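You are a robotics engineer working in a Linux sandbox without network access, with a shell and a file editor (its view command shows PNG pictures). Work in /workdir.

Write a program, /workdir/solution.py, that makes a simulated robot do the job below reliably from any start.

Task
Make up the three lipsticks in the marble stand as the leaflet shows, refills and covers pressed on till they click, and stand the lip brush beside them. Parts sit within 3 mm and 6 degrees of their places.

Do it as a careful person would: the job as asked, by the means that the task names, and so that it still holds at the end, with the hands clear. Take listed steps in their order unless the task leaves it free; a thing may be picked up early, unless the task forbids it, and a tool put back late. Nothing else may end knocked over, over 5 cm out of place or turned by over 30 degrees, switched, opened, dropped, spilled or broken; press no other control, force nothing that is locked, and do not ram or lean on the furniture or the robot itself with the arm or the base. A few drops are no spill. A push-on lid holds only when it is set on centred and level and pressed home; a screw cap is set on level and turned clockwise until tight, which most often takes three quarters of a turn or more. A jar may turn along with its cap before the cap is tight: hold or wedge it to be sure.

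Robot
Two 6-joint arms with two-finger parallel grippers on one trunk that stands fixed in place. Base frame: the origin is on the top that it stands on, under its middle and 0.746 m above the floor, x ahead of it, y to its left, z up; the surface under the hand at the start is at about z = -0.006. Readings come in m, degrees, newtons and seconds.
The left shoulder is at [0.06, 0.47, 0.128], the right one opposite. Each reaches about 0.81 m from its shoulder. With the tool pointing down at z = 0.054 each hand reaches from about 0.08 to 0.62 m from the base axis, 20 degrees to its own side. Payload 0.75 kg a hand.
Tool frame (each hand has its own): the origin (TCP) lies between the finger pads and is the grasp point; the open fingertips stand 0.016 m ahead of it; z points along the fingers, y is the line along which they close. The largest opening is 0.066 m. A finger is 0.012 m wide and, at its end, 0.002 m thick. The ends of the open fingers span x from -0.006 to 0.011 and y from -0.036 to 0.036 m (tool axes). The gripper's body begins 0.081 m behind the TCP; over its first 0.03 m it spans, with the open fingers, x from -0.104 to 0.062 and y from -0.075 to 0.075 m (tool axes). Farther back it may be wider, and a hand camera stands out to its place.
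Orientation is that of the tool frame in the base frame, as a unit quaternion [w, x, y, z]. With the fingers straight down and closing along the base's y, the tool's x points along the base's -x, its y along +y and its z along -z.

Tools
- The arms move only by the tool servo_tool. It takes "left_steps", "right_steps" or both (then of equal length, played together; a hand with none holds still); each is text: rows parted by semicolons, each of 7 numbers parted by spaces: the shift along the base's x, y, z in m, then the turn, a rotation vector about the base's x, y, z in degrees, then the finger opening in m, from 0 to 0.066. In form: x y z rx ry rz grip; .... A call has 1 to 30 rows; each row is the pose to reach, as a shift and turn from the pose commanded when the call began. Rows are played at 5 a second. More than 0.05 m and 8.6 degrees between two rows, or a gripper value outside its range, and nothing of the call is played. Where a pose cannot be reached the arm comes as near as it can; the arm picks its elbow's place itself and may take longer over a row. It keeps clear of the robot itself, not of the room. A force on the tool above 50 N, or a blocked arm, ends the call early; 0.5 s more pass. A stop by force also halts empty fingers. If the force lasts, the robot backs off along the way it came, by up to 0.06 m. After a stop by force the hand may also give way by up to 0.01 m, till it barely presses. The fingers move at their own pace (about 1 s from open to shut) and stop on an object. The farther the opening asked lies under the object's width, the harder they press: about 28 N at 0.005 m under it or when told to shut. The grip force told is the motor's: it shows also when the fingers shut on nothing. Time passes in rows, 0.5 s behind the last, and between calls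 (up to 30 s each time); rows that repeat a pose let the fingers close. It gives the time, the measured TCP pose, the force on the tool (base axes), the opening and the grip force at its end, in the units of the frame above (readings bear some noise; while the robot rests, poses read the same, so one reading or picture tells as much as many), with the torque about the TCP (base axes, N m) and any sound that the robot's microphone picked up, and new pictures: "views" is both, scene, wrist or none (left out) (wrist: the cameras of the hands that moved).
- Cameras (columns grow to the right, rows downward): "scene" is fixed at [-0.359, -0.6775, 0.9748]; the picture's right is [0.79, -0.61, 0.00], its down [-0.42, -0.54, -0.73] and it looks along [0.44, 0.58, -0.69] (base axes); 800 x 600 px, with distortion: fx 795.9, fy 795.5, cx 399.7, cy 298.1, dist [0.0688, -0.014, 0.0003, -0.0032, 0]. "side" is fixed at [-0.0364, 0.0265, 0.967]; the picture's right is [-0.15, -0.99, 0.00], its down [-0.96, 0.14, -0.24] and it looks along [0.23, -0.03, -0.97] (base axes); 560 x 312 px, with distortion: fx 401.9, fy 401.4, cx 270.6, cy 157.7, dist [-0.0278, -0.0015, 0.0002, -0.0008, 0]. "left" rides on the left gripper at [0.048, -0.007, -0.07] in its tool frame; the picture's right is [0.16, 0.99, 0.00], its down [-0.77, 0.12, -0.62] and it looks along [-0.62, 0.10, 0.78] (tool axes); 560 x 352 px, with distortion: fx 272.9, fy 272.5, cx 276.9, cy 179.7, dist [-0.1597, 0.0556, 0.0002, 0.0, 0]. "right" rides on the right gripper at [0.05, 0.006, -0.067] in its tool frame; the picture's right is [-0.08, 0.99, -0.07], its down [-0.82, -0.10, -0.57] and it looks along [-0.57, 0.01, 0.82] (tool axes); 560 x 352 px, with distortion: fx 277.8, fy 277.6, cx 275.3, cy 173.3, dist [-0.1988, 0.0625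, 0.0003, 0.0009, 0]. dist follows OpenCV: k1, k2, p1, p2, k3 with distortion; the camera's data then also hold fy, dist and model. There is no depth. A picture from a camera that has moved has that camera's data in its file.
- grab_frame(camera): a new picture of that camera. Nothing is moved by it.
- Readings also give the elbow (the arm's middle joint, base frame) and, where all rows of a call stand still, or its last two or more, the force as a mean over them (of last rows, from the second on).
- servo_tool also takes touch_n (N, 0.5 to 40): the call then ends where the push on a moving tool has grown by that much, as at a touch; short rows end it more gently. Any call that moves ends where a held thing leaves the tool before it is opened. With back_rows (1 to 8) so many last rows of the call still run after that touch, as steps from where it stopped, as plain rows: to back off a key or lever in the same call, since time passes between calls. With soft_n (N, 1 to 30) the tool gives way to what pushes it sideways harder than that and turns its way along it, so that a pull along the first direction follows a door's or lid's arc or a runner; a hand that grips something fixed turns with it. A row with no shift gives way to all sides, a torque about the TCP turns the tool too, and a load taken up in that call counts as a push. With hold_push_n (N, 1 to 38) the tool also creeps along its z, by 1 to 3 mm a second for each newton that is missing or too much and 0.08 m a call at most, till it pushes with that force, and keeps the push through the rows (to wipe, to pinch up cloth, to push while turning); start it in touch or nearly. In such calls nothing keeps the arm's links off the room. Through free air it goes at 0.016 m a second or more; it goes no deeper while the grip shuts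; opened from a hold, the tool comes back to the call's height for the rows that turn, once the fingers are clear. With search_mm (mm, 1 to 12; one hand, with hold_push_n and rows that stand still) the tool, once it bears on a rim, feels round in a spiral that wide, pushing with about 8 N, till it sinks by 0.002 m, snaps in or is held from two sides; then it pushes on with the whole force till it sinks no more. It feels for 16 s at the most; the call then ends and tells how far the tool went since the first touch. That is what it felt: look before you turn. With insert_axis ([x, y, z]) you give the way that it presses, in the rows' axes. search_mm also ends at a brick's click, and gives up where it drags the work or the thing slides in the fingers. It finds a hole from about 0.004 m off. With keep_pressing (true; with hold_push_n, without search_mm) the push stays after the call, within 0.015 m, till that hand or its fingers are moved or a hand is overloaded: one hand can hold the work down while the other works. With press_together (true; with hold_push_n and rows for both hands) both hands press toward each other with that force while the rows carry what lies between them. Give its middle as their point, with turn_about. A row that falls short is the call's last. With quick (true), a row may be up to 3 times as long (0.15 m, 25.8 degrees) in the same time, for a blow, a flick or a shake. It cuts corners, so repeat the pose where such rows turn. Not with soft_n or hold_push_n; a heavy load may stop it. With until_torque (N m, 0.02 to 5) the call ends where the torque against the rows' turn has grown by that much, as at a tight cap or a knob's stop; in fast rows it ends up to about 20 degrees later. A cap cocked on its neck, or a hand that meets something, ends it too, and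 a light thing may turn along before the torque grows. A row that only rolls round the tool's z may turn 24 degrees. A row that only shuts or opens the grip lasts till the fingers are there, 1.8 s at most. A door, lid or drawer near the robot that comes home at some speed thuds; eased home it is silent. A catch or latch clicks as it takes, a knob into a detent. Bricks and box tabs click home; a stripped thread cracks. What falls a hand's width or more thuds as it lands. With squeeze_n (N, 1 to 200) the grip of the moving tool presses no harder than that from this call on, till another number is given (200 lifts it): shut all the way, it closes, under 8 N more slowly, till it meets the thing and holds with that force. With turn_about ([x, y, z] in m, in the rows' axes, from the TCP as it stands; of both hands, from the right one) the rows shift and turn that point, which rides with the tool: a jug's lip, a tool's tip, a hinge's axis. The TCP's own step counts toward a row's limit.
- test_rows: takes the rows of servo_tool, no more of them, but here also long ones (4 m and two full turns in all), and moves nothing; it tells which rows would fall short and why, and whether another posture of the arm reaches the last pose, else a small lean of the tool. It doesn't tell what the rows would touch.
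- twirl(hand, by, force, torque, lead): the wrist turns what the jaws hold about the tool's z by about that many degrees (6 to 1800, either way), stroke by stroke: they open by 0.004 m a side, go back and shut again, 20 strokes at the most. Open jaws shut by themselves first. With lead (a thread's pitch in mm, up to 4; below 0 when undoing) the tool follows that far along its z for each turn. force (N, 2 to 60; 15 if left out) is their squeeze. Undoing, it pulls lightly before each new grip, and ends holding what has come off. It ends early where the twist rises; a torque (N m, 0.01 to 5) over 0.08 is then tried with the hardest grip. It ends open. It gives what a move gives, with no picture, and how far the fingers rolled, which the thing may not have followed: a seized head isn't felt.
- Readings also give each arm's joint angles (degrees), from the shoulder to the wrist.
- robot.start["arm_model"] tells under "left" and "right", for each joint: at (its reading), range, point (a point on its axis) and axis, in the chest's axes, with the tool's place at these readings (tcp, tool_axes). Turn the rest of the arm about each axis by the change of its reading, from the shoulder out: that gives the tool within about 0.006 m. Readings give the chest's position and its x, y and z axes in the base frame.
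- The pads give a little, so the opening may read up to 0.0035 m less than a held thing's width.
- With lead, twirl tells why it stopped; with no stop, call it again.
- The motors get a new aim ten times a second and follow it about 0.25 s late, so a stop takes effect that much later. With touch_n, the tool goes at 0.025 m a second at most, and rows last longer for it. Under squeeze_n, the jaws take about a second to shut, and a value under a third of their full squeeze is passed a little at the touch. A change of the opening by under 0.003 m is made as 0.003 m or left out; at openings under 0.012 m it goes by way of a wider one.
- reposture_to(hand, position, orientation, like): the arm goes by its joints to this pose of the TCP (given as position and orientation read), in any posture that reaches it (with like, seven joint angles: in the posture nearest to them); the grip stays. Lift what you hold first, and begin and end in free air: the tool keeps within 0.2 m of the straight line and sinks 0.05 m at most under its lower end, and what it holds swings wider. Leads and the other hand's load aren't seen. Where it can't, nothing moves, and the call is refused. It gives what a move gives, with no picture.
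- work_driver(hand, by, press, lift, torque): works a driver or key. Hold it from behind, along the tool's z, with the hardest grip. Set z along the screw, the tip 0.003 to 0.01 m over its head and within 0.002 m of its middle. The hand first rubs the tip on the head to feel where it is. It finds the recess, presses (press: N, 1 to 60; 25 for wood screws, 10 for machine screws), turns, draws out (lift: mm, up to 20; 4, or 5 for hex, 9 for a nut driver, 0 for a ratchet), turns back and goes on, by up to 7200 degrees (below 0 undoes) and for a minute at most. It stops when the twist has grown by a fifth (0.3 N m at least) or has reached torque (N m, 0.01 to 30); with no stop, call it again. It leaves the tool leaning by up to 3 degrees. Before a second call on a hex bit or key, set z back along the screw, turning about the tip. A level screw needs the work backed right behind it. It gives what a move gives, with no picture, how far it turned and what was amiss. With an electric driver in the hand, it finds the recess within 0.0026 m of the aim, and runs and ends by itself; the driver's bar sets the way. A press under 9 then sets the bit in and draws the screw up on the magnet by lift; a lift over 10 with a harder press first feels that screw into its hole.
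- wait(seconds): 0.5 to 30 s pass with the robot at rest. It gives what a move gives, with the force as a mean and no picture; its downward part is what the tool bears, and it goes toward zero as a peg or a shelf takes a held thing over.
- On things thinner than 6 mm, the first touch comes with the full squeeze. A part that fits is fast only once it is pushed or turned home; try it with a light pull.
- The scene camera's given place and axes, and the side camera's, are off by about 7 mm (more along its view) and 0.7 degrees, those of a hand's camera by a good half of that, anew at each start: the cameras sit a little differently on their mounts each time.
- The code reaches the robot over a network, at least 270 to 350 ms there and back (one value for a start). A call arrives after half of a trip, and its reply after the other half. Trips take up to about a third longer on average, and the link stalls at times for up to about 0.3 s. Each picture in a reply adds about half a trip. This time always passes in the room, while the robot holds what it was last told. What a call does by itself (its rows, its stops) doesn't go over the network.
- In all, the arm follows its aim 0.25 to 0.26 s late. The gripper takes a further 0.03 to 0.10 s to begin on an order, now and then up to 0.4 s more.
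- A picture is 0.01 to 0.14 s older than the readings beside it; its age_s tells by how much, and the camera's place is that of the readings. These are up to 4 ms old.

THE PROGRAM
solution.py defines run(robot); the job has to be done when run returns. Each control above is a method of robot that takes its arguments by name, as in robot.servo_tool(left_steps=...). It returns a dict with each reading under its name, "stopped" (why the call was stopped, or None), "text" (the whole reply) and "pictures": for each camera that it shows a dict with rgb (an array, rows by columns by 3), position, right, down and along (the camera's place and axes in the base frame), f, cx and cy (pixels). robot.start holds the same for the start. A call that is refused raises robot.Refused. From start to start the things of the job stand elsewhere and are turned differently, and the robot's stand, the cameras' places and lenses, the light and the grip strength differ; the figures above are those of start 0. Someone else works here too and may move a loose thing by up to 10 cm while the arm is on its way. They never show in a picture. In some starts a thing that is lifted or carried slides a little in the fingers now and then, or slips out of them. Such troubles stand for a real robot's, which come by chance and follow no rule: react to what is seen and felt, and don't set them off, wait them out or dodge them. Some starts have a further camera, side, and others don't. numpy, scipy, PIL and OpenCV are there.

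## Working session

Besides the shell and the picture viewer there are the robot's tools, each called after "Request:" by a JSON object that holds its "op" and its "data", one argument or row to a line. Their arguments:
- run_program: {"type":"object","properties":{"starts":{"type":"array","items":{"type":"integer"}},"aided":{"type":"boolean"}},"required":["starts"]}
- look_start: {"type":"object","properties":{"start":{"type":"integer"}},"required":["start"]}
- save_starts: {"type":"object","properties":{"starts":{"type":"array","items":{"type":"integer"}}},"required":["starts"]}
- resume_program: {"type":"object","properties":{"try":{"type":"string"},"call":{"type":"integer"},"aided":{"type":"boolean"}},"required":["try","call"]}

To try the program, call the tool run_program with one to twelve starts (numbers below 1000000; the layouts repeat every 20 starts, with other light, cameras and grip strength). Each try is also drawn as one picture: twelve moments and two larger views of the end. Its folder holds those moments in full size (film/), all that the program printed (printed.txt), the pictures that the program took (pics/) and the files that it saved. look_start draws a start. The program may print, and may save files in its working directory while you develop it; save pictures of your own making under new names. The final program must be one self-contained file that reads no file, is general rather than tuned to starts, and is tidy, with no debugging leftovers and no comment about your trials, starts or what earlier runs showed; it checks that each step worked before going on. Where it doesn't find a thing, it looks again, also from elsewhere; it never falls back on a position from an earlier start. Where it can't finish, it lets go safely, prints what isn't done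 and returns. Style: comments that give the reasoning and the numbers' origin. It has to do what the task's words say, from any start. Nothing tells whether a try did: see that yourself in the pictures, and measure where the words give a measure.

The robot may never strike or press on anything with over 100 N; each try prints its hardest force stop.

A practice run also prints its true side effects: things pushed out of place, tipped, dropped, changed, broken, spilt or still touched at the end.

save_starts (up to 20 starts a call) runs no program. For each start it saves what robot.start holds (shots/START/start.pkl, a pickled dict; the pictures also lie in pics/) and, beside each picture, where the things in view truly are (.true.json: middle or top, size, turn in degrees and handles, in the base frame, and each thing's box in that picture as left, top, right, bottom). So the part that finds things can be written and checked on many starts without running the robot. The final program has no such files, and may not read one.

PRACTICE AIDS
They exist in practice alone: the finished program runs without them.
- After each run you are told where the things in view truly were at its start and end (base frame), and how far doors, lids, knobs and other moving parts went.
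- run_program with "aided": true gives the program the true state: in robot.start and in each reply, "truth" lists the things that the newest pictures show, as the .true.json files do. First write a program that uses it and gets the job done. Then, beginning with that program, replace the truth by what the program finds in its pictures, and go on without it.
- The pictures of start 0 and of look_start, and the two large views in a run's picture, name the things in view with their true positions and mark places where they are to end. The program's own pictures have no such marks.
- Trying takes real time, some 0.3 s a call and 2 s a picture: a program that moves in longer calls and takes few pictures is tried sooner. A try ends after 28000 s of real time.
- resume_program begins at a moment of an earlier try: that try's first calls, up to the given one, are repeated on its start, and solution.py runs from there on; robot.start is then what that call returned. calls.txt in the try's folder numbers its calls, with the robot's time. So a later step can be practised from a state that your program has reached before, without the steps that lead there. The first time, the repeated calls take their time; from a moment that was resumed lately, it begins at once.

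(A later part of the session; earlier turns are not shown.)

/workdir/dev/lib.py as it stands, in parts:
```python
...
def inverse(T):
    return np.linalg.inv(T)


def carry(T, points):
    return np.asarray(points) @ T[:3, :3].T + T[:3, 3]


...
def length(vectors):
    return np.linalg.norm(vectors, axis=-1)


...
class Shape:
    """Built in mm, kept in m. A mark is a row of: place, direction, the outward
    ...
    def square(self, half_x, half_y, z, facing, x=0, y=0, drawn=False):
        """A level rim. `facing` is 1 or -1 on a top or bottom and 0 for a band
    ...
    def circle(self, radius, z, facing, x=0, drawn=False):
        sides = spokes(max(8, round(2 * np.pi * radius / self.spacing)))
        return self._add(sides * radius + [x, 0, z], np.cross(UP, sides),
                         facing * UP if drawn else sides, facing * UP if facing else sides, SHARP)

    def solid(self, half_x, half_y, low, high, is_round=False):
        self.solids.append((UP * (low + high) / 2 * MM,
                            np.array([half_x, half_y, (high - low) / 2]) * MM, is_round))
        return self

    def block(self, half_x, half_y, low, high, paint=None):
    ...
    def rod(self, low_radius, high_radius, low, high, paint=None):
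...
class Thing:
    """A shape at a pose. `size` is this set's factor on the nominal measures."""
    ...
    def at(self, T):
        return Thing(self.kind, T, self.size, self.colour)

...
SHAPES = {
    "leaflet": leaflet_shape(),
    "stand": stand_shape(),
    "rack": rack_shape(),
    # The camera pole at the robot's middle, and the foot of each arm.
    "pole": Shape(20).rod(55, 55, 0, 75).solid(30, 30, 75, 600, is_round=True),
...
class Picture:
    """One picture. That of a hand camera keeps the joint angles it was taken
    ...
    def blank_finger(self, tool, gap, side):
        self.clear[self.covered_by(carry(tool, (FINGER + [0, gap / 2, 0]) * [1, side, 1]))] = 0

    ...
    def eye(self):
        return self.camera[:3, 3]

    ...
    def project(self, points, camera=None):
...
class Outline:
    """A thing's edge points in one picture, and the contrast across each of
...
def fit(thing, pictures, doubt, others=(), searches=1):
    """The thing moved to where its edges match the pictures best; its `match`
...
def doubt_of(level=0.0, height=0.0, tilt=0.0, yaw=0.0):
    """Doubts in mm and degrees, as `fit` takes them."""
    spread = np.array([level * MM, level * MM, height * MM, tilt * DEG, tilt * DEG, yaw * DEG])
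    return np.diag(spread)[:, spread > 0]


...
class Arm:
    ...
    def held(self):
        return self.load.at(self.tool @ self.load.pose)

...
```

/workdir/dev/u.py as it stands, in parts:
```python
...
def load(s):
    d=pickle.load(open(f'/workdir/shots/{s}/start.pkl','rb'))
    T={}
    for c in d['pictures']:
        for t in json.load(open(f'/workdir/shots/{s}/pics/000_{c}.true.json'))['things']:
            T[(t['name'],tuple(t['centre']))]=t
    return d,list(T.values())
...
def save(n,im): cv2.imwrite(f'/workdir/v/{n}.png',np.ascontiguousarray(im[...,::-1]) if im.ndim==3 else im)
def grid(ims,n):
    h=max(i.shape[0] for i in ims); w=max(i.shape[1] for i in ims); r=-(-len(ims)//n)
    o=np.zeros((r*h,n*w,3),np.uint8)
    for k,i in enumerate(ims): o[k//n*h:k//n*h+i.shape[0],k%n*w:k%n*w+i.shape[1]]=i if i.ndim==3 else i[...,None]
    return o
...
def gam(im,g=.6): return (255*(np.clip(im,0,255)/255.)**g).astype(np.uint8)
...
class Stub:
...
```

Request:
{"op": "run_program", "data": {
  "starts": [5,9,13],
  "aided": true
}}

```text
start 5: the program ran to its end; ended at 387 s after 196 calls; force stops 0; side effects: none; picture: runs/009_start5/film.png
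truly, at the start (base frame, m): marble lipstick stand middle [0.226, 0.013, 0.006], turned -18.0 degrees; lipstick case middle [0.35, 0.219, 0.016], turned 30.0 degrees; lipstick case middle [0.178, 0.195, 0.016], turned 72.0 degrees; lipstick case middle [0.188, 0.118, 0.01], turned 96.0 degrees; lip brush middle [0.349, -0.084, 0.046], turned -19.0 degrees; lipstick refill middle [0.355, -0.001, 0.021], turned 33.0 degrees; lipstick cover middle [0.379, -0.184, 0.009], turned 2.0 degrees; lipstick refill middle [0.352, -0.042, 0.021], turned 62.0 degrees; lipstick cover middle [0.173, -0.174, 0.009], turned 171.0 degrees; lipstick refill middle [0.358, 0.04, 0.021], turned 30.0 degrees; lipstick cover middle [0.283, -0.194, 0.009], turned -114.0 degrees; refill rack middle [0.353, -0.022, 0.001], turned -94.0 degrees; case board middle [0.263, 0.19, -0.005], turned -85.0 degrees; lipstick leaflet middle [0.547, -0.04, 0.124], turned -88.0 degrees; cover board middle [0.277, -0.176, -0.005], turned -93.0 degrees
truly, at the end (base frame, m): marble lipstick stand middle [0.227, 0.008, 0.006], turned -18.0 degrees; lipstick case middle [0.173, 0.026, 0.023], turned 73.0 degrees; lipstick case middle [0.178, 0.195, 0.016], turned 72.0 degrees; lipstick case middle [0.249, 0.001, 0.023], turned 72.0 degrees; lip brush middle [0.349, -0.084, 0.046], turned -19.0 degrees; lipstick refill middle [0.355, -0.001, 0.021], turned 33.0 degrees; lipstick cover middle [0.379, -0.184, 0.009], turned 2.0 degrees; lipstick refill middle [0.352, -0.042, 0.021], turned 62.0 degrees; lipstick cover middle [0.173, -0.174, 0.009], turned 171.0 degrees; lipstick refill middle [0.358, 0.04, 0.021], turned 30.0 degrees; lipstick cover middle [0.283, -0.194, 0.009], turned -114.0 degrees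; cover board middle [0.277, -0.176, -0.005], turned -93.0 degrees; refill rack middle [0.353, -0.022, 0.001], turned -94.0 degrees; case board middle [0.263, 0.19, -0.005], turned -85.0 degrees; lipstick leaflet middle [0.547, -0.04, 0.124], turned -88.0 degrees
Traceback (most recent call last):
  File "solution.py", line 1655, in run
    try: _run(Spy(robot))
         ~~~~^^^^^^^^^^^^
  File "solution.py", line 1605, in run
    if direct: insert(room,arm,shifted(plan.goal,-lift)); break
               ~~~~~~^^^^^^^^^^^^^^^^^^^^^^^^^^^^^^^^^^^
  File "solution.py", line 1588, in insert
    room.park(watcher)
    ~~~~~~~~~^^^^^^^^^
  File "solution.py", line 1194, in park
    self.travel(arm, TUCKED)
    ~~~~~~~~~~~^^^^^^^^^^^^^
  File "solution.py", line 1189, in travel
    raise Trouble(f"the {arm.side} arm finds no free way")
<run_path>.Trouble: the right arm finds no free way

real 374s

start 9: the program ran to its end; ended at 555 s after 284 calls; force stops 0; side effects: lip case teal is still touched; lip refill purple is still touched; picture: runs/009_start9/film.png
truly, at the start (base frame, m): marble lipstick stand middle [0.169, -0.032, 0.013], turned -53.0 degrees; lipstick case middle [0.197, 0.193, 0.024], turned -66.0 degrees; lipstick case middle [0.321, 0.15, 0.024], turned 75.0 degrees; lipstick case middle [0.185, 0.098, 0.018], turned -141.0 degrees; lip brush middle [0.301, -0.133, 0.056], turned 96.0 degrees; lipstick refill middle [0.333, -0.003, 0.03], turned 93.0 degrees; lipstick cover middle [0.28, -0.246, 0.016], turned -118.0 degrees; lipstick refill middle [0.312, -0.09, 0.03], turned -179.0 degrees; lipstick cover middle [0.121, -0.214, 0.016], turned -130.0 degrees; lipstick refill middle [0.322, -0.046, 0.03], turned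 127.0 degrees; lipstick cover middle [0.178, -0.204, 0.016], turned 163.0 degrees; cover board middle [0.209, -0.219, 0.001], turned -110.0 degrees; case board middle [0.231, 0.154, 0.001], turned -102.0 degrees; lipstick leaflet middle [0.484, -0.067, 0.131], turned -92.0 degrees
truly, at the end (base frame, m): marble lipstick stand middle [0.169, -0.03, 0.013], turned -53.0 degrees; lipstick case middle [0.132, 0.019, 0.032], turned -54.0 degrees; lipstick case middle [0.158, -0.015, 0.032], turned -143.0 degrees; lipstick case middle [0.183, -0.049, 0.032], turned -143.0 degrees; lip brush middle [0.302, -0.132, 0.056], turned 96.0 degrees; lipstick refill middle [0.131, 0.019, 0.062], turned -155.0 degrees; lipstick cover middle [0.28, -0.246, 0.016], turned -118.0 degrees; lipstick refill middle [0.312, -0.089, 0.03], turned -180.0 degrees; lipstick cover middle [0.121, -0.214, 0.016], turned -130.0 degrees; lipstick refill middle [0.323, -0.045, 0.03], turned 126.0 degrees; lipstick cover middle [0.178, -0.204, 0.016], turned 163.0 degrees; case board middle [0.231, 0.154, 0.001], turned -102.0 degrees; refill rack middle [0.318, -0.067, 0.008], turned -104.0 degrees; cover board middle [0.209, -0.219, 0.001], turned -110.0 degrees; lipstick leaflet middle [0.484, -0.067, 0.131], turned -92.0 degrees
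   ~~~~~~~~~^^^^^^^^^^^^^^^^^^^^^^^^^^^^^^^^^^^^^^^^^^^^^^^^^^^^^^^^^^^^^^^^^^^^^^^^
  File "solution.py", line 1639, in _pl
    try: return _play(s,aims,**k)
                ~~~~~^^^^^^^^^^^^
  File "solution.py", line 1053, in play
    reply = self.robot.servo_tool(**{f"{self.side}_steps": steps}, **options)
  File "solution.py", line 1621, in call
    r=getattr(s.r,name)(**k); STATE['n']+=1; STATE['t']=r.get('t',STATE['t']); STATE['last']=r
           ~~~~~~~~~~~~^^
Refused: row 1 steps farther than a row can; nothing moved

real 519s

start 13: the program ran to its end; ended at 576 s after 281 calls; force stops 1, the hardest at 54 N; side effects: lip case teal is still touched; lip refill pink is still touched; picture: runs/009_start13/film.png
truly, at the start (base frame, m): marble lipstick stand middle [0.297, 0.001, 0.008], turned -83.0 degrees; lipstick case middle [0.314, 0.246, 0.019], turned 99.0 degrees; lipstick case middle [0.237, 0.185, 0.019], turned 87.0 degrees; lipstick case middle [0.259, 0.142, 0.012], turned 86.0 degrees; lip brush middle [0.407, -0.047, 0.052], turned -142.0 degrees; lipstick refill middle [0.442, 0.038, 0.025], turned -35.0 degrees; lipstick cover middle [0.447, -0.157, 0.011], turned 5.0 degrees; lipstick refill middle [0.425, -0.005, 0.025], turned -152.0 degrees; lipstick cover middle [0.225, -0.125, 0.01], turned -174.0 degrees; lipstick refill middle [0.46, 0.08, 0.025], turned 4.0 degrees; lipstick cover middle [0.356, -0.138, 0.025], turned 73.0 degrees; cover board middle [0.343, -0.141, -0.005], turned -84.0 degrees; case board middle [0.324, 0.222, -0.005], turned -89.0 degrees; refill rack middle [0.434, 0.016, 0.002], turned -112.0 degrees; lipstick leaflet middle [0.612, -0.009, 0.125], turned -95.0 degrees
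truly, at the end (base frame, m): marble lipstick stand middle [0.296, 0.002, 0.008], turned -82.0 degrees; lipstick case middle [0.288, 0.065, 0.027], turned 98.0 degrees; lipstick case middle [0.294, 0.021, 0.027], turned -172.0 degrees; lipstick case middle [0.299, -0.022, 0.027], turned -81.0 degrees; lip brush middle [0.407, -0.048, 0.052], turned -142.0 degrees; lipstick refill middle [0.288, 0.065, 0.058], turned 141.0 degrees; lipstick cover middle [0.447, -0.157, 0.011], turned 5.0 degrees; lipstick refill middle [0.425, -0.006, 0.025], turned -152.0 degrees; lipstick cover middle [0.225, -0.125, 0.01], turned -174.0 degrees; lipstick refill middle [0.461, 0.079, 0.025], turned 4.0 degrees; lipstick cover middle [0.356, -0.138, 0.025], turned 73.0 degrees; cover board middle [0.343, -0.141, -0.005], turned -84.0 degrees; refill rack middle [0.434, 0.015, 0.002], turned -113.0 degrees; case board middle [0.324, 0.222, -0.005], turned -89.0 degrees; lipstick leaflet middle [0.612, -0.009, 0.125], turned -95.0 degrees
^^^^^^^
  File "solution.py", line 1581, in insert
    r=arm.play(list(np.linspace(arm.aim,arm.joints+(leads[1]+leads[-1])/2+np.sign(arm.lead_for(1))*SLACK*[0,1,1,0,0,0]+arm.lead_for(force),4)[1:])); say('press',force,off(),r[arm.side+'_force'],'gap %.1f'%(arm.gap*1e3))
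  File "solution.py", line 1639, in _pl
    try: return _play(s,aims,**k)
                ~~~~~^^^^^^^^^^^^
  File "solution.py", line 1057, in play
    raise Trouble(f"the {self.side} arm was stopped: {reply['stopped']}")
<run_path>.Trouble: the left arm was stopped: stopped in row 3 (left hand): the force on the tool passed its limit at 54 N (the readings are from after the stop); the commanded pose is now the measured one

real 538s
```

```bash
cd /workdir; for s in 5 9 13; do echo == $s; sed -e 's/np.float64//g; s/array//g; s/  */ /g' runs/009_start$s/say.txt | grep '^\[' | grep -v Traceback| cut -c1-260; done
```

```text
== 5
[9 20s] rough [ 0.22 -0. 0.02] [ 0.52 -0.05 0.13]
[54 124s] cal True 0.9460390932740733
[88 194s] [('refill', (0.77)), ('refill', (0.69)), ('refill', (0.62)), ('brush', (0.69)), ('cover', (0.74)), ('cover', (0.72)), ('case', (0.63)), ('cover', (0.63)), ('case', (0.59)), ('case', (0.42))] [ 0.53 -0.04 0.13]
[97 227s] ('teal', 'white', 'navy') ('pink', 'red', 'purple')
[104 244s] inspect case ((0.65), ([-0.5, -0.3, -1. , 0. , 0. , -2.2]), ([-0.25, -0.16], dtype=float32), np.float32(0.2544943))
[110 257s] inspect case ((0.6), ([ 0.7, -0.6, -0.8, 0. , 0. , -0.4]), ([0.02, 0.23], dtype=float32), np.float32(0.17505223))
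[116 270s] inspect case ((0.35), ([ 0.1, -0.9, 0.3, 0. , -0. , 0.5]), ([ 0.1 , -0.16], dtype=float32), np.float32(0.4726019))
[116 270s] PLAN teal case True left 1.5 lean 0 -0
[119 275s] final look teal case 0.66 [ 0.2 -0.4 -1.1 0. -0. 0.5]
[121 279s] at grasp [-0.6 -0.2 -0.3 0. 0.1 0.2]
[122 280s] gap 22.1 of 22.7 force 33.2
[128 294s] watch [214.69 -88.48 121.28] depth 18.9
[132 298s] measure stand 0.64 [-0.2 -0.5 0.2 -0. -0.3 -0. ] 0.81 [-0.3 0.1 -0.7 0.1 0.1 -0.1] held 0.74 [-0.8 -0.3 2.5 1.5 0. 0.3] rel [-61. 0.3 34.2] true (([-61.1, 0.1, 32.7]), 0.0, 0)
[135 301s] measure stand 0.63 [-0.2 -0.4 0.1 -0.1 -0.4 -0. ] 0.78 [-0.2 0.1 -0.6 0.1 0.2 -0.1] held 0.66 [-0.3 0.2 -1. -3.4 -0.5 -1.1] rel [-60.1 0. 23.6] true (([-60.1, 0.5, 23.2]), 0.0, 1)
[137 305s] peck [-0.2 -0.3 21.5] [-0.3 -0.2 12.3] [0.3, -1.2, 1.6]
[138 307s] down [ 0. -0.8 4.4]
[143 313s] DONE teal case 0.30 [-0.3 -1.3 -3.7 1. 0.1 0.3] true (([-59.5, -0.5, 3.2]), 0.0, 0) {'name': 'marble lipstick stand', 'centre': [0.225, 0.011, 0.006], 'size': [0.161, 0.066, 0.028], 'yaw': -17.0, 'tilt': 0, 'foot_top_z': [-0.008, 0.02]}
[144 313s] stand moved [-0.5 -2.3 0. 0. 0. 1.1]
[146 320s] PLAN navy case True left 1.5 lean 0 -0
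[149 325s] final look navy case 0.51 [-1. 0. -1.3 -0. -0. -0.3]
[151 329s] at grasp [-0.5 -0.3 -1.2 -0. -0.1 -0.3]
[152 331s] gap 22.0 of 22.7 force 33.4
[158 345s] watch [ -63.4 -235.95 82.86] depth 18.9
[163 350s] measure stand 0.65 [-0.1 0.2 -0.2 0.1 0.1 -0.1] 0.73 [-0.2 -0. 0.4 0.2 0.1 0. ] held 0.69 [-0.1 0.3 2.1 0. 1.7 0.9] rel [23.4 -0.5 32.9] true (([23.4, -0.6, 31.7]), 0.0, 0)
[166 352s] measure stand 0.63 [ 0. 0.2 -0. 0.1 0.2 -0.1] 0.76 [-0.4 -0.4 0.5 0.2 0. 0. ] held 0.70 [-0. 0.4 -0.4 -2.5 -1. 2.4] rel [23.1 0.6 22.8] true (([24.4, -0.3, 22.2]), -1.0, 2)
[169 357s] peck [ 0. 0.6 22.1] [-0.4 -0.8 16.4] [-0.8, 1.2, 6.6]
[171 357s] measure stand 0.65 [ 0.2 0. -0.1 0.1 0.3 -0.3] 0.77 [-0.1 -0.8 0.5 0.3 0. -0.2] held 0.68 [-0.4 -0. -0.2 -1.7 0.8 -0.9] rel [23.4 -1.1 16.7] true (([24.4, -0.3, 16.9]), -3.0, 3)
[175 364s] peck [-0.1 0.2 21.3] [-0.8 -0.5 16.7] [0.9, -1.7, 2.8]
[177 364s] measure stand 0.64 [-0.2 0.2 0.1 -0.1 -0.4 -0.2] 0.78 [-0. -0.9 0.6 0.3 0.1 -0.1] held 0.68 [ 0.5 -0.6 -0.9 -0.4 0.5 -1.9] rel [24. -1.2 16.3] true (([24.4, -0.3, 15.8]), -2.0, 4)
[180 369s] peck [-0. 0.6 21.4] [-0.6 1.8 17.2] [-0.7, 1.4, 10.4]
[182 369s] measure stand 0.68 [-0.5 0.1 0.1 -0.1 -0.3 -0.2] 0.78 [ 0.1 -0.6 0.5 0.3 0. -0.2] held 0.68 [ 0.4 -0.5 0.5 -1.2 -0.1 -0.6] rel [23.4 1.2 18.2] true (([23.8, 1.7, 18. ]), 0.0, 5)
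[184 373s] peck [ 0.2 0.6 21.5] [ 0. -0.1 17.4] [-0.1, -0.6, 8.5]
[186 373s] measure stand 0.65 [ 0.1 -0.1 -0.1 -0.1 0.2 -0.3] 0.78 [-0. -0.7 0.5 0.2 0. -0.2] held 0.67 [-0.5 0.3 -0. -0.5 -0.2 1.3] rel [23.4 0.1 17.9] true (([24.1, 0.7, 18. ]), 1.0, 6)
[187 378s] STOPPED stopped in row 2 (left hand): it sank and bears again, or is held from two sides; the commanded pose is now the measured one ['<module>', 'run', 'run', 'insert']
[187 378s] search [-0.2 -0.7 6.5] ['t: 377.8', "left joints allow a turn about the tool's z of: [140.0, -210.0]", 'the left tool went since the first touch: [-0.0002, -0.0006, -0.0108]', 'stopped in row 2 (left hand): it sank and bears again, or is held from t
[189 378s] measure stand 0.65 [ 0.7 1. -0.1 -0. 0.2 0.1] 0.77 [-0.1 0.6 0.8 0.2 -0. 0. ] held 0.62 [-1.4 -0.6 0.5 2.3 1.7 1.7] rel [22.6 -1.5 6.9] true (([24.4, -0.3, 6.3]), 0.0, 6)
[190 381s] down [-0.4 -4.2 15.1]
[195 386s] DONE navy case 0.70 [ 2. -0.5 3.9 -0.7 1.6 0.1] true (([24.4, 0.1, 3.2]), 0.0, 0) {'name': 'marble lipstick stand', 'centre': [0.227, 0.008, 0.006], 'size': [0.161, 0.066, 0.028], 'yaw': -18.0, 'tilt': 0, 'foot_top_z': [-0.008, 0.02]}
[196 386s] stand moved [ 2.5 -1.8 0. 0. 0. -1. ]
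== 9
[9 18s] rough [ 0.17 -0.03 0.01] [ 0.46 -0.07 0.13]
[54 123s] cal True 1.0170216411757302
[88 197s] [('refill', (0.81)), ('refill', (0.75)), ('refill', (0.71)), ('brush', (0.55)), ('cover', (0.63)), ('cover', (0.61)), ('case', (0.6)), ('case', (0.53)), ('cover', (0.51)), ('case', (0.4))] [ 0.46 -0.06 0.13]
[97 229s] ('teal', 'white', 'navy') ('purple', 'red', 'pink')
[104 246s] inspect case ((0.7), ([ 1.1, 0.2, -0.5, 0. , 0. , 178.9]), ([-0.28, -0.14], dtype=float32), np.float32(0.2272672))
[110 259s] inspect case ((0.5), ([ 0.8, -0.9, 0.1, 0. , 0. , 1.5]), ([0.08, 0.1 ], dtype=float32), np.float32(0.16835333))
[116 271s] inspect case ((0.4), ([-0.3, -2. , -0.2, -0. , 0. , -0.7]), ([ 0.1 , -0.18], dtype=float32), np.float32(0.4187231))
[116 271s] PLAN teal case True left 1.2 lean 0 -0
[119 276s] final look teal case 0.65 [ 0.5 -0.9 -1.4 0. -0. -1.4]
[122 282s] at grasp [ 0. -0.9 -0.2 -0. -0. 0.2]
[123 283s] gap 23.8 of 24.4 force 33.3
[129 297s] watch [ 159.44 -181.25 99.1 ] depth 20.3
[134 302s] measure stand 0.59 [ 0.2 -0.5 0.6 -0.1 -0.3 0. ] 0.67 [ 0.1 -0.5 0.1 0.1 -0.3 -0.1] held 0.64 [ 0.6 0.6 -0.5 -1.5 0.3 0.2] rel [-60.5 1.2 28.9] true (([-61.1, 0.5, 28.5]), 0.0, 4)
[138 306s] measure stand 0.58 [-0.2 -0.6 0.8 -0.1 -0.3 -0. ] 0.67 [ 0.2 -0.4 0.1 0.1 -0.2 -0.3] held 0.66 [-0.6 0. -0.4 -3. -1.7 -0.3] rel [-60.7 -1. 22. ] true (([-60.1, -1.4, 22.6]), 0.0, 3)
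[140 310s] peck [-0.1 -0.1 22.5] [ 0.2 0.4 15.2] [0.0, -1.2, 1.5]
[141 311s] down [ 0. -0.1 5.6]
[146 317s] DONE teal case 0.71 [ 0. 0.4 4.2 -1.5 -0.7 -0.3] true (([-60.3, -0.1, 3.9]), -1.0, 0) {'name': 'marble lipstick stand', 'centre': [0.169, -0.032, 0.013], 'size': [0.173, 0.071, 0.03], 'yaw': -53.0, 'tilt': 0, 'foot_top_z': [-0.002, 0.028]}
[147 317s] stand moved [ 0.5 0.2 0. 0. 0. -0.1]
[149 325s] PLAN navy case True left 1.5 lean 0 -0
[152 328s] final look navy case 0.50 [ 0.1 -0.2 -0.7 -0. 0. 0.7]
[158 338s] at grasp [-0.2 -0.7 0.2 0.1 0.1 0. ]
[159 339s] gap 23.8 of 24.4 force 32.8
[164 351s] watch [ 148.36 -192.93 113.03] depth 20.3
[171 359s] measure stand 0.60 [-0.4 -0.1 0.1 -0. -0.1 0.2] 0.76 [-0.2 0. 0.4 0. -0. -0.2] held 0.62 [ 0.5 0.1 0.9 -0.5 -0.5 -0.6] rel [24.3 0. 29.3] true (([24.6, -0.1, 29.5]), 0.0, 0)
[174 361s] measure stand 0.61 [-0.7 -0.1 0.2 -0.1 -0. 0.4] 0.74 [-0.2 -0. 0.4 0.1 -0. -0.1] held 0.64 [ 0.1 0.1 -0. 0.3 -0.5 0.3] rel [24.4 0.1 23.5] true (([25.2, 0.7, 23.6]), 0.0, 1)
[178 368s] peck [-0.1 0.8 23.2] [ 0.5 -0.2 16.3] [0.0, -0.8, 2.2]
[179 369s] down [-0.2 -0.4 6.5]
[184 375s] DONE navy case 0.69 [-0.6 -0.2 5.3 -0.4 -0.5 -0.8] true (([23.2, -0.2, 3.9]), 0.0, 0) {'name': 'marble lipstick stand', 'centre': [0.169, -0.032, 0.013], 'size': [0.173, 0.071, 0.03], 'yaw': -53.0, 'tilt': 0, 'foot_top_z': [-0.002, 0.028]}
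[185 375s] stand moved [-0.3 0. 0. 0. 0. -0.1]
[186 381s] PLAN white case True left 1.5 lean 0 -0
[189 387s] final look white case 0.62 [-0.4 0.3 -0.2 0. -0. 0.9]
[192 393s] at grasp [-0.6 -0. -0.1 0.1 0.1 0. ]
[193 394s] gap 23.8 of 24.4 force 33.3
[201 418s] watch [-152.28 -163.2 80.04] depth 20.3
[207 424s] measure stand 0.64 [-0.1 0.1 0.7 -0.3 -0.2 0.1] 0.76 [-0.5 -0.7 0.6 -0.2 -0.5 0.3] held 0.58 [ 1. 0.2 1.6 0.6 -0.1 -1.2] rel [-18.5 1.7 32.8] true (([-19.3, 2.2, 32.4]), 0.0, 0)
[210 426s] measure stand 0.63 [-0.3 0.3 0.9 -0.3 -0.3 0.1] 0.77 [-0.5 -0.8 0.6 -0.2 -0.5 0.4] held 0.59 [ 0.2 -0. -0.5 0.6 0.5 -0.9] rel [-17.6 1.1 22.6] true (([-18.5, 1.6, 22.6]), 1.0, 0)
[214 433s] peck [ 0.5 0.2 23.4] [ 0.2 0. 17.9] [-0.3, -1.5, 1.9]
[216 433s] measure stand 0.58 [ 0.1 0.3 0.6 -0.2 -0.1 0.2] 0.76 [-0.4 -0.8 0.6 -0.1 -0.4 0.5] held 0.59 [-0.4 -0.2 -1. -0.3 0.2 0.3] rel [-18.1 -0.2 16.1] true (([-19.1, 0.8, 15.7]), 2.0, 1)
[219 438s] peck [-0.1 0.1 22.6] [-0.5 0.2 15.5] [-0.4, -3.0, 1.8]
[220 439s] down [-0.4 1. 6.5]
[225 445s] DONE white case 0.55 [-0.5 0.5 4.8 -1.3 -0.1 0.1] true (([-18.3, 0.2, 3.9]), 0.0, 0) {'name': 'marble lipstick stand', 'centre': [0.169, -0.03, 0.013], 'size': [0.173, 0.071, 0.03], 'yaw': -53.0, 'tilt': 0, 'foot_top_z': [-0.002, 0.028]}
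[226 445s] stand moved [0.1 1.8 0. 0. 0. 0.3]
[236 471s] inspect refill ((0.8), ([-0.4, -0.6, -0.2, 0.3, -0.2, -0.2]), ([0.58, 0.33], dtype=float32), np.float32(0.16123196))
[243 486s] inspect refill ((0.76), ([ 0.1, -0.5, -0.8, -0.1, -1.9, -1.2]), ([0.68, 0.01], dtype=float32), np.float32(0.28824535))
[250 500s] inspect refill ((0.72), ([ 0.2, -0.5, -1.3, -1.3, -1.8, -1.9]), ([ 1.14, -0.01], dtype=float32), np.float32(0.12687784))
[250 500s] PLAN purple refill True right 2.0 lean 0 -0
[253 508s] final look purple refill 0.64 [ 0.4 -1. -0.2 0. 0. 0.9]
[258 516s] at grasp [ 0.8 0.5 0.4 0.1 -0.1 0.1]
[259 518s] gap 13.9 of 15.3 force 32.6
[266 535s] watch [ 34.77 192.38 59.56] depth 18.3
[270 538s] measure stand 0.65 [-0.6 0.4 0.1 -0.5 -0.3 0.2] 0.82 [-0.7 0. -0.3 -0. 0.2 -0.3] held 0.73 [ 0.1 -1.1 1.4 1.7 1.2 0. ] rel [-58.2 -1.1 57.8] true (([-58.8, -1.2, 58. ]), -8.0, 1)
[273 541s] measure stand 0.63 [-0.7 0.5 -0. -0.6 -0.4 0.2] 0.83 [-0.8 -0.1 -0.4 -0. 0.2 -0.3] held 0.74 [ 0. -0.1 -0.3 -0.1 0. 0. ] rel [-60. -0.1 50.2] true (([-60.9, -0.8, 50.1]), -8.0, 1)
[275 545s] peck [ 0.1 0.1 22.1] [ 0.9 -0.3 13.2] [-0.2, -0.5, 2.3]
[276 546s] SOUND heard snap
[276 546s] down [0.7 0.6 4.6]
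[277 548s] press 6 [0.4 0.9 4.5] [-1.2, -2.8, 11.9] gap 13.7
[278 549s] press 12 [0.5 0.9 4.5] [-1.0, -1.6, 17.9] gap 13.7
[279 551s] press 20 [-0.2 -0.4 2.8] [-0.4, 0.6, 22.2] gap 13.9
[280 552s] press 28 [-0.4 -0.6 -1.6] [0.3, 2.1, 28.0] gap 13.5
[281 554s] press 36 [-0.5 -0.5 -1.7] [0.7, 3.6, 41.8] gap 13.7
[283 554s] measure stand 0.57 [-0.5 0.6 0.1 -0.3 -0.3 -0.1] 0.82 [-0.7 -0. -0.3 -0.1 0.2 -0.2] held 0.55 [1. 2.7 1.8 2.5 2.6 0. ] rel [-61.5 1.7 28.6] true (([-60.9, -0.8, 33.4]), -12.0, 1)
== 13
[9 20s] rough [0.28 0.01 0.02] [ 0.57 -0.01 0.13]
[56 138s] cal True 1.0499332308372287
[89 209s] [('refill', (0.82)), ('refill', (0.78)), ('refill', (0.77)), ('brush', (0.63)), ('case', (0.66)), ('cover', (0.62)), ('cover', (0.58)), ('cover', (0.57)), ('case', (0.54)), ('case', (0.38))] [ 0.59 -0.01 0.13]
[98 242s] ('teal', 'white', 'navy') ('pink', 'red', 'purple')
[105 258s] inspect case ((0.65), ([ 0.6, -0.8, -1. , -0. , 0. , 2.3]), ([-0.28, -0.19], dtype=float32), np.float32(0.28122076))
[111 272s] inspect case ((0.54), ([ 0.5, 0.3, -0.3, 0. , 0. , -91.1]), ([0.06, 0.19], dtype=float32), np.float32(0.17307135))
[118 288s] inspect case ((0.44), ([ 0.3, -0.8, -1. , 0. , 0. , -0.8]), ([ 0.09, -0.15], dtype=float32), np.float32(0.42344534))
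[118 288s] PLAN teal case True left 1.3 lean 0 -0
[121 294s] final look teal case 0.68 [ 0.9 0.1 -0.3 -0. -0. -0.7]
[123 298s] at grasp [ 0.7 -0.3 0.3 0.1 -0.1 -0. ]
[124 300s] gap 24.3 of 25.2 force 33.0
[130 314s] watch [ 169.46 -138.68 79.17] depth 21.0
[135 319s] measure stand 0.63 [ 0.1 0.3 -0.5 -0.6 -0.1 0. ] 0.60 [ 0.6 0. -0.2 -0.1 0.1 0.1] held 0.69 [-0.4 -0.7 1.9 0.1 -0.8 0.6] rel [-59.8 -0.4 32.1] true (([-61.1, -1.2, 31.7]), 1.0, 0)
[138 322s] measure stand 0.62 [ 0.5 0.6 -0.5 -0.3 -0.2 0.2] 0.59 [ 0.7 0. -0.1 -0.1 0. 0.1] held 0.61 [-0.1 0.2 -0.4 -1. 0.2 -0.6] rel [-59.8 0.2 23.4] true (([-61. , -0.3, 23.1]), 0.0, 1)
[140 326s] peck [ 0.1 -0.7 23.7] [-0.4 0.2 15.8] [-0.2, 1.2, 0.2]
[141 327s] down [-0.5 0.1 6.8]
[146 334s] DONE teal case 0.56 [-0.4 -0. 4.9 -1.1 -1.1 0.2] true (([-60. , 0.7, 3.8]), -1.0, 0) {'name': 'marble lipstick stand', 'centre': [0.296, 0.002, 0.008], 'size': [0.177, 0.073, 0.031], 'yaw': -82.0, 'tilt': 0, 'foot_top_z': [-0.008, 0.023]}
[147 334s] stand moved [-0.3 1.2 0. 0. 0. 0.5]
[149 342s] PLAN navy case True left 1.4 lean 0 -0
[152 347s] final look navy case 0.58 [-0. 0.7 -1.6 0. 0. 1.4]
[154 351s] at grasp [-0.1 0.8 -0.3 -0. -0.1 0.1]
[155 353s] gap 24.3 of 25.2 force 33.3
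[161 370s] watch [ 30.56 -237.33 119.14] depth 21.0
[166 376s] measure stand 0.67 [-0.2 0.1 0.1 0. -0.2 0.1] 0.78 [-0.4 0.6 -0.3 0. -0. 0. ] held 0.68 [ 0.3 0.5 1.6 -1.3 -0.6 -1.2] rel [24.9 0.1 31. ] true (([25.3, 0.3, 30.7]), -1.0, 0)
[172 382s] measure stand 0.68 [-0.2 0.1 0.2 -0.1 -0.2 0.2] 0.74 [-0.4 0.5 -0.1 0.1 0. 0. ] held 0.65 [-0. 0.3 0. 0.2 1. 0.3] rel [23.5 -0.6 22.6] true (([23.2, -0.4, 23.1]), 0.0, 2)
[174 386s] peck [-0.2 0.1 23.7] [ 0.5 -0.9 20.2] [1.9, -4.0, 1.0]
[176 386s] measure stand 0.62 [-0.3 0.2 0.3 -0. -0.1 0.2] 0.71 [-0.4 0.5 -0.1 0.1 0. 0. ] held 0.64 [ 0.2 -0.2 -0.5 -1.2 -0. 1.2] rel [25. 0.6 18.2] true (([24.3, 0.5, 18.2]), 0.0, 1)
[178 390s] peck [ 0.6 -0.1 23.2] [ 0.6 -0. 16.8] [1.3, -0.6, 1.0]
[179 392s] down [ 0.6 -0. 6.8]
[184 398s] DONE navy case 0.67 [-0.2 0.1 6. 0.6 -0.1 0.2] true (([23.2, -0.4, 3.8]), 1.0, 0) {'name': 'marble lipstick stand', 'centre': [0.296, 0.002, 0.008], 'size': [0.177, 0.073, 0.031], 'yaw': -82.0, 'tilt': 0, 'foot_top_z': [-0.008, 0.023]}
[185 398s] stand moved [-0.2 -0.1 0. 0. 0. 0.1]
[186 403s] PLAN white case True left 1.3 lean 0 -0
[189 408s] final look white case 0.42 [ 0. -0.6 -0.9 -0. -0. 1.2]
[191 412s] at grasp [-0.5 -0.2 0.9 0. 0.1 0.1]
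[192 414s] gap 24.3 of 25.2 force 32.9
[199 431s] watch [ 193.53 -157.97 71.55] depth 21.0
[204 436s] measure stand 0.64 [-0.3 0.6 0.8 -0.3 0.1 -0.1] 0.62 [ 0.6 0.3 -0. -0. 0.1 -0.1] held 0.60 [-0.2 -1. 1.2 -0.6 -0.6 -0.1] rel [-18. -0.2 31.1] true (([-19.4, -0.2, 31.7]), -1.0, 1)
[210 443s] measure stand 0.62 [-0.3 0.7 0.8 -0.4 -0. -0.1] 0.61 [ 0.7 0.2 0. -0. 0.1 -0.1] held 0.60 [-1.6 -0. -0.1 0.5 3.7 1.2] rel [-18.3 -1.9 23. ] true (([-19.6, -1.1, 23.1]), 0.0, 1)
[213 448s] peck [ 0.4 -0.7 23.4] [ 1.2 -0.2 20.5] [-0.9, -0.8, 12.7]
[215 448s] measure stand 0.58 [-0.2 0.6 0.8 -0.2 0.1 -0.1] 0.61 [ 0.8 0.2 -0.1 -0.1 0.1 -0.1] held 0.61 [ 0.9 0.6 0.2 0.6 -1.3 -0.7] rel [-18.2 1.9 19.3] true (([-18.1, 2.5, 19.2]), -1.0, 3)
[219 455s] peck [ 0.5 0.3 23.3] [-0.8 0.1 17.4] [0.2, -1.7, 1.6]
[220 457s] down [-0.6 0. 7.2]
[225 462s] DONE white case 0.59 [ 0.1 0.2 4.4 -0.8 -1.3 0.1] true (([-18.3, 0.6, 3.8]), 0.0, 0) {'name': 'marble lipstick stand', 'centre': [0.296, 0.002, 0.008], 'size': [0.177, 0.073, 0.031], 'yaw': -82.0, 'tilt': 0, 'foot_top_z': [-0.008, 0.023]}
[226 462s] stand moved [ 0.1 0.2 0. 0. 0. -0. ]
[234 482s] inspect refill ((0.77), ([-0.1, -0.8, -0.2, -0.1, -0.7, 1.6]), ([0.53, 0.54], dtype=float32), np.float32(0.16969222))
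[240 495s] inspect refill ((0.8), ([-0.3, -0. , -0.5, -0.4, -1.4, -0.1]), ([0.65, 0.22], dtype=float32), np.float32(0.303476))
[248 515s] inspect refill ((0.78), ([-0.3, 0.3, -0.4, -0.2, -1.1, -3.5]), ([ 0.76, -0.01], dtype=float32), np.float32(0.18214984))
[248 515s] PLAN pink refill True left 2.4 lean 0 -0
[253 528s] final look pink refill 0.77 [ 0.2 0.3 -0.1 -0. 0. -0.3]
[257 535s] at grasp [-0.1 0.3 -1. 0.1 0.1 0.1]
[258 536s] gap 14.1 of 15.7 force 33.3
[265 556s] watch [ 26.45 -244.54 87.82] depth 18.9
[269 559s] measure stand 0.66 [ 0. 0.1 0.6 -0.2 -0. -0.1] 0.78 [-0.2 0.2 -0.7 0.1 -0.1 -0. ] held 0.77 [-0.4 0.7 1.5 0.2 0.2 -0. ] rel [-61.3 0.4 58.6] true (([-61.9, 0.9, 58.6]), 39.0, 0)
[272 561s] measure stand 0.63 [ 0.2 0.1 0.7 -0.2 -0.1 0.1] 0.79 [-0.2 0.2 -0.7 0.1 -0.1 0. ] held 0.73 [ 0.3 -0. -0.4 -0.2 -0.4 0. ] rel [-59.9 1. 49.1] true (([-60.9, 1.8, 49.9]), 40.0, 0)
[275 566s] peck [ 0. 0.3 21.1] [-0.9 0.3 14.8] [0.4, 0.2, 1.7]
[276 568s] down [ 0.5 -0.9 5.9]
[277 570s] press 6 [ 0.3 -0.9 5.7] [1.3, -1.2, 12.3] gap 14.1
[278 571s] SOUND heard snap
[278 571s] press 12 [ 0.1 -0.1 4. ] [1.8, -3.0, 18.5] gap 14.1
[279 572s] press 20 [-0.1 0.4 2.7] [2.1, -4.3, 25.6] gap 14.1
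[280 574s] press 28 [-0. 0.5 2.6] [2.8, -3.5, 39.5] gap 14.1
[281 576s] STOPPED stopped in row 3 (left hand): the force on the tool passed its limit at 54 N (the readings are from after the stop); the commanded pose is now the measured one ['run', 'insert', '_pl', 'play']
```

```bash
cd /workdir/dev; export OMP_NUM_THREADS=1 OPENBLAS_NUM_THREADS=1; cat >> u.py <<'E'
def rlog(name): return pickle.load(open(f'/workdir/runs/{name.replace("_","_start")}/log.pkl','rb'))
def rpic(L,n):
    """the last picture at or before call n, with what the program knew then"""
    import lib
    d=[d for d in L if 'pic' in d and d['n']<=n][-1]; a=lib.Arm(Stub(L[0]['start']),d['side']); a.zeros,a.mount,a.foot,a.white,a.gap=d['cal']
    raw=cv2.imdecode(d['pic']['rgb'],1); p=lib.Picture(dict(d['pic'],rgb=raw),a); p.raw=raw; p.d=d; p.n=d['n']
    p.things=[lib.Thing(*t) for t in d['things']]; p.held=[lib.Thing(*t) for t in d['held']]; p.stand=next((t for t in p.things if t.kind=='stand'),None)
    return p
def crop(p,place,w=90,z=4,things=(),others=(),g=.7):
    from lib import Outline
    c=np.round(p.project(place)); im=cv2.resize(gam(cv2.getRectSubPix(p.raw,(w+1,w+1),tuple(map(float,c))),g),None,fx=z,fy=z,interpolation=cv2.INTER_CUBIC)
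    for t in things:
        for u in Outline(t,p,[o for o in others if o is not t],2).pixels:
            x,y=np.round((u-c+w/2+.5)*z-.5).astype(int)
            if 0<=x<im.shape[1] and 0<=y<im.shape[0]: im[y:y+2,x:x+2]=(0,255,0)
    cv2.putText(im,str(getattr(p,'n','')),(3,14),0,.5,(255,255,0)); return im
E
python - <<'E'
from u import *
from lib import *
ims=[]
for r,ns in (('009_13',(121,137,138,253,271,272)),('009_9',(253,269,270,282,283,231))):
    L=rlog(r)
    for n in ns:
        p=rpic(L,n); tool=p.d['tools'][p.d['side']][0]
        t=p.held[0] if p.held else min([t for t in p.things if t.kind in('case','refill')],key=lambda t:length(p.project(t.place)-[275,100]))
        d=length(p.eye-t.place); w=int(.075*275/d)//2*2; ims.append(crop(p,t.place,w,300/(w+1)))
save('a',grid(ims,6))
E
```

```text
/workdir/dev/lib.py:448: RuntimeWarning: invalid value encountered in cast
  cv2.fillConvexPoly(mask, cv2.convexHull(self.project(points).astype(np.int32)), 1)
Traceback (most recent call last):
  File "<stdin>", line 9, in <module>
ValueError: cannot convert float NaN to integer
```

View /workdir/v/a.png

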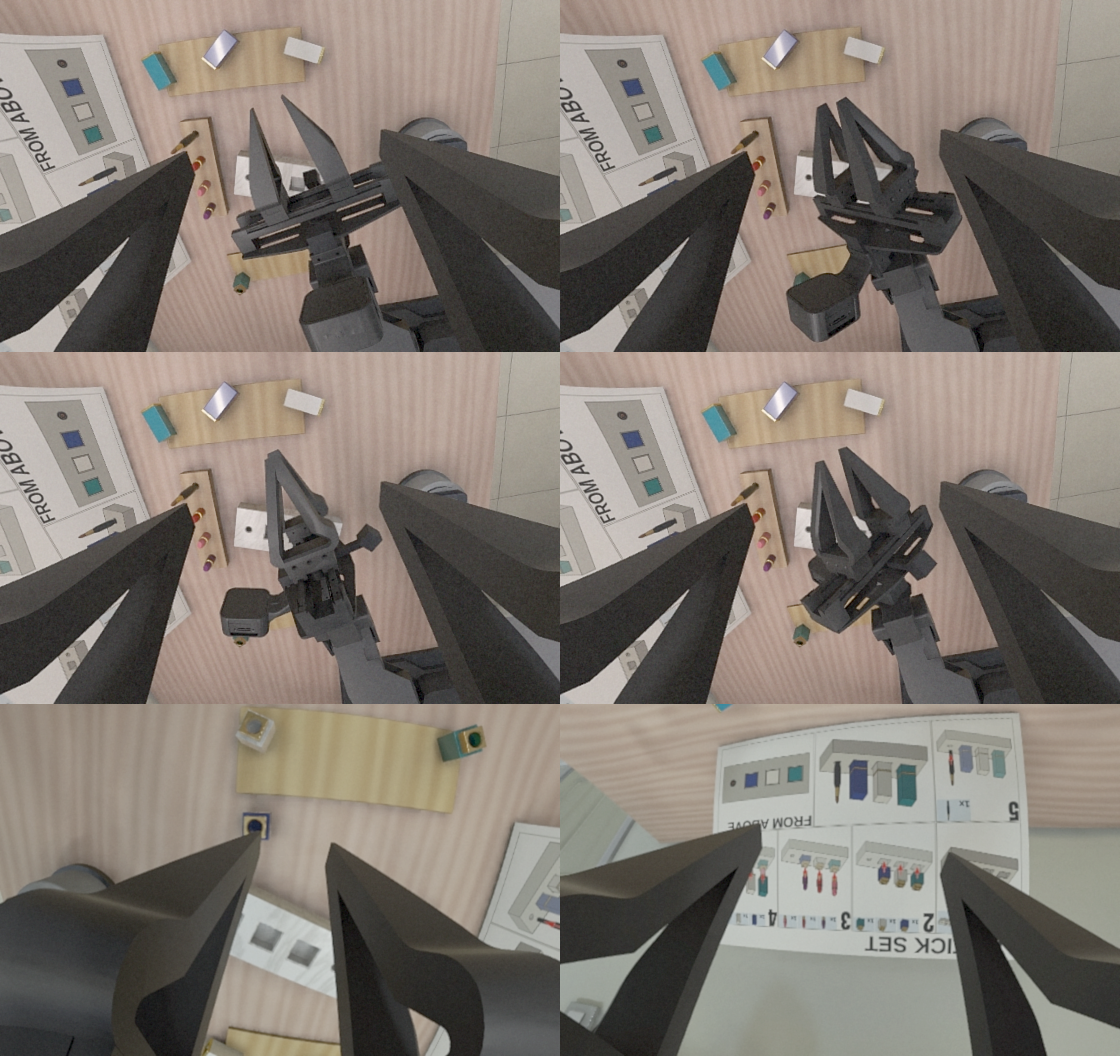

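```bash
cd /workdir/dev; export OMP_NUM_THREADS=1 OPENBLAS_NUM_THREADS=1; python - <<'E'
from u import *
from lib import *
ims=[]
for r,ns in (('009_13',(121,137,138,253,271,272)),('009_9',(253,269,270,282,283,231))):
    L=rlog(r)
    if r=='009_9': [d for d in L if d.get('n')==283][0]['side']='left'
    for n in ns:
        p=rpic(L,n); tool=p.d['tools'][p.d['side']][0]
        t=p.held[0] if p.held else min([t for t in p.things if t.kind in('case','refill')],key=lambda t:length(p.project(t.place)-[275,100]))
        d=length(p.eye-t.place); w=int(.075*275/d)//2*2; ims.append(crop(p,t.place,w,300/(w+1)))
save('a',grid(ims,6))
E
```

```text
(no output)
```

View /workdir/v/a.png

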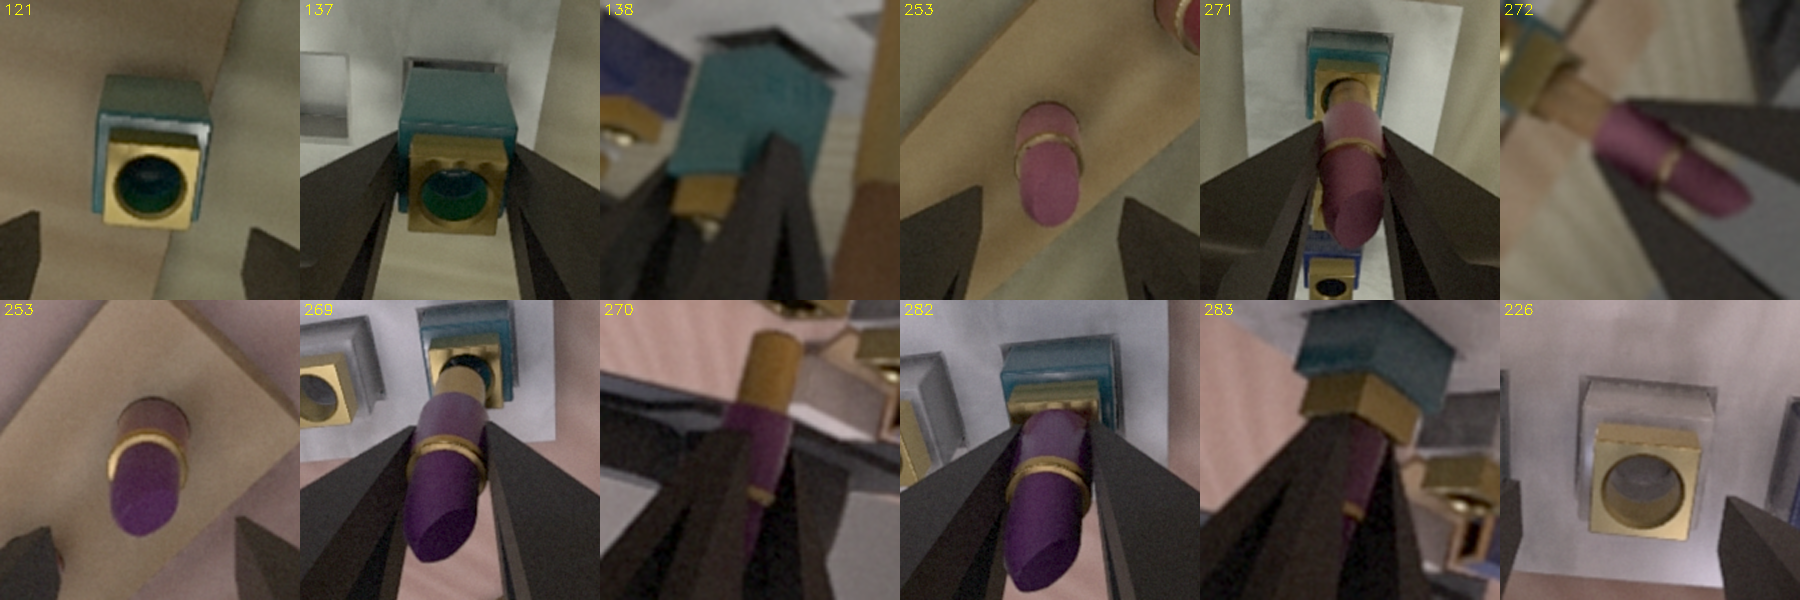

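```bash
cd /workdir/dev; export OMP_NUM_THREADS=1 OPENBLAS_NUM_THREADS=1; cat > t29.py <<'E'
from u import *
from lib import *
import lib,sys
lib.rate_paint=lambda *a:None
def case(b,zt,c,r,top): return (Shape(2.5).block(b,b,-19.5,zt).square(b,b,-19.5,-1).square(b,b,zt,1).block(c,c,zt,top).square(c,c,zt,0).square(c,c,top,1).circle(r,top,1,drawn=True))
def refill(sr,z1,r,z2,rr,z3,wr,z4): return (Shape(2).rod(sr,sr,-27.5,z1).circle(sr,-27.5,-1).rod(r,r,z1,z2).circle(r,z1,-1).solid(rr,rr,z2,z3,True).circle(rr,z2,-1).circle(rr,z3,1).circle(wr,z3,0).rod(wr,wr,z3,z4).solid(4.5,4.5,z4,26,True))
kind=sys.argv[1]; f,x={'case':(case,[12,10.5,9.5,7.2,19.5]),'refill':(refill,[5.7,-9.5,7,7.5,7.5,9.5,6,21])}[kind]; x=np.array(x,float)
sets=[]
for r in ('009_5','009_9','009_13'):
    L=rlog(r); P=[d for d in L if 'pic' in d and d['n']<280]
    M=[d for d in P if 'measure' in d['stack'] and d['held'][0][0]==kind]
    for a,b in list(zip(M[::2],M[1::2]))[:3]:
        ps=[rpic(L,a['n']),rpic(L,b['n'])]; T,g=a['tools'][a['side']]; ps[1].blank_finger(T,g,np.sign(carry(inverse(T),ps[1].eye)[1])); sets+=[(ps[0].held[0],ps)]
    I=[d for d in P if 'inspect' in d['stack']]
    for k in range(0,len(I)-2,3):
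        ps=[rpic(L,d['n']) for d in I[k:k+3]]; t=min([t for t in ps[0].things if t.kind in('case','refill')],key=lambda t:sum(length(p.project(t.place)-[275,105]) for p in ps))
        if t.kind==kind: sets.append((t,ps))
SHAPES[kind]=f(*x); sets=[(fit(t.at(t.pose),ps,doubt_of(1.5,1.5,2,2)),ps) for t,ps in sets]
def score(x):
    SHAPES[kind]=f(*x); return np.mean([fit(t.at(t.pose),[p],doubt_of(.3,.3,.5,.5),searches=0).match for t,ps in sets for p in ps])
print(len(sets),score(x))
for step in (.4,.25,.2):
    for i in range(len(x)):
        d=np.array([-2,-1,0,1,2])*step; sc=np.array([score(x+np.eye(len(x))[i]*v) for v in d]); c=np.polyfit(d,sc,2)
        x[i]+=np.clip(-c[1]/2/c[0],d[0],d[-1]) if c[0]<0 else d[sc.argmax()]
    print(x.round(2),score(x))
E
python t29.py case > /tmp/o1 & python t29.py refill; wait; cat /tmp/o1
```

```text
10 0.5302942295140375
[  5.59 -10.3    7.39   7.83   7.34   9.49   5.97  21.31] 0.5643591339231402
[  5.86 -10.51   7.34   7.41   7.28   9.39   5.87  20.81] 0.5778624371000338
[  5.84 -10.42   7.35   7.52   7.37   9.35   5.87  20.61] 0.5741947578991528
18 0.5961631335479747
[11.84 11.3   8.81  6.98 19.91] 0.6554214933132921
[11.72 10.97  8.88  7.48 19.75] 0.6745868317263316
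[11.72 10.77  8.93  7.3  19.59] 0.6815137265024018
```

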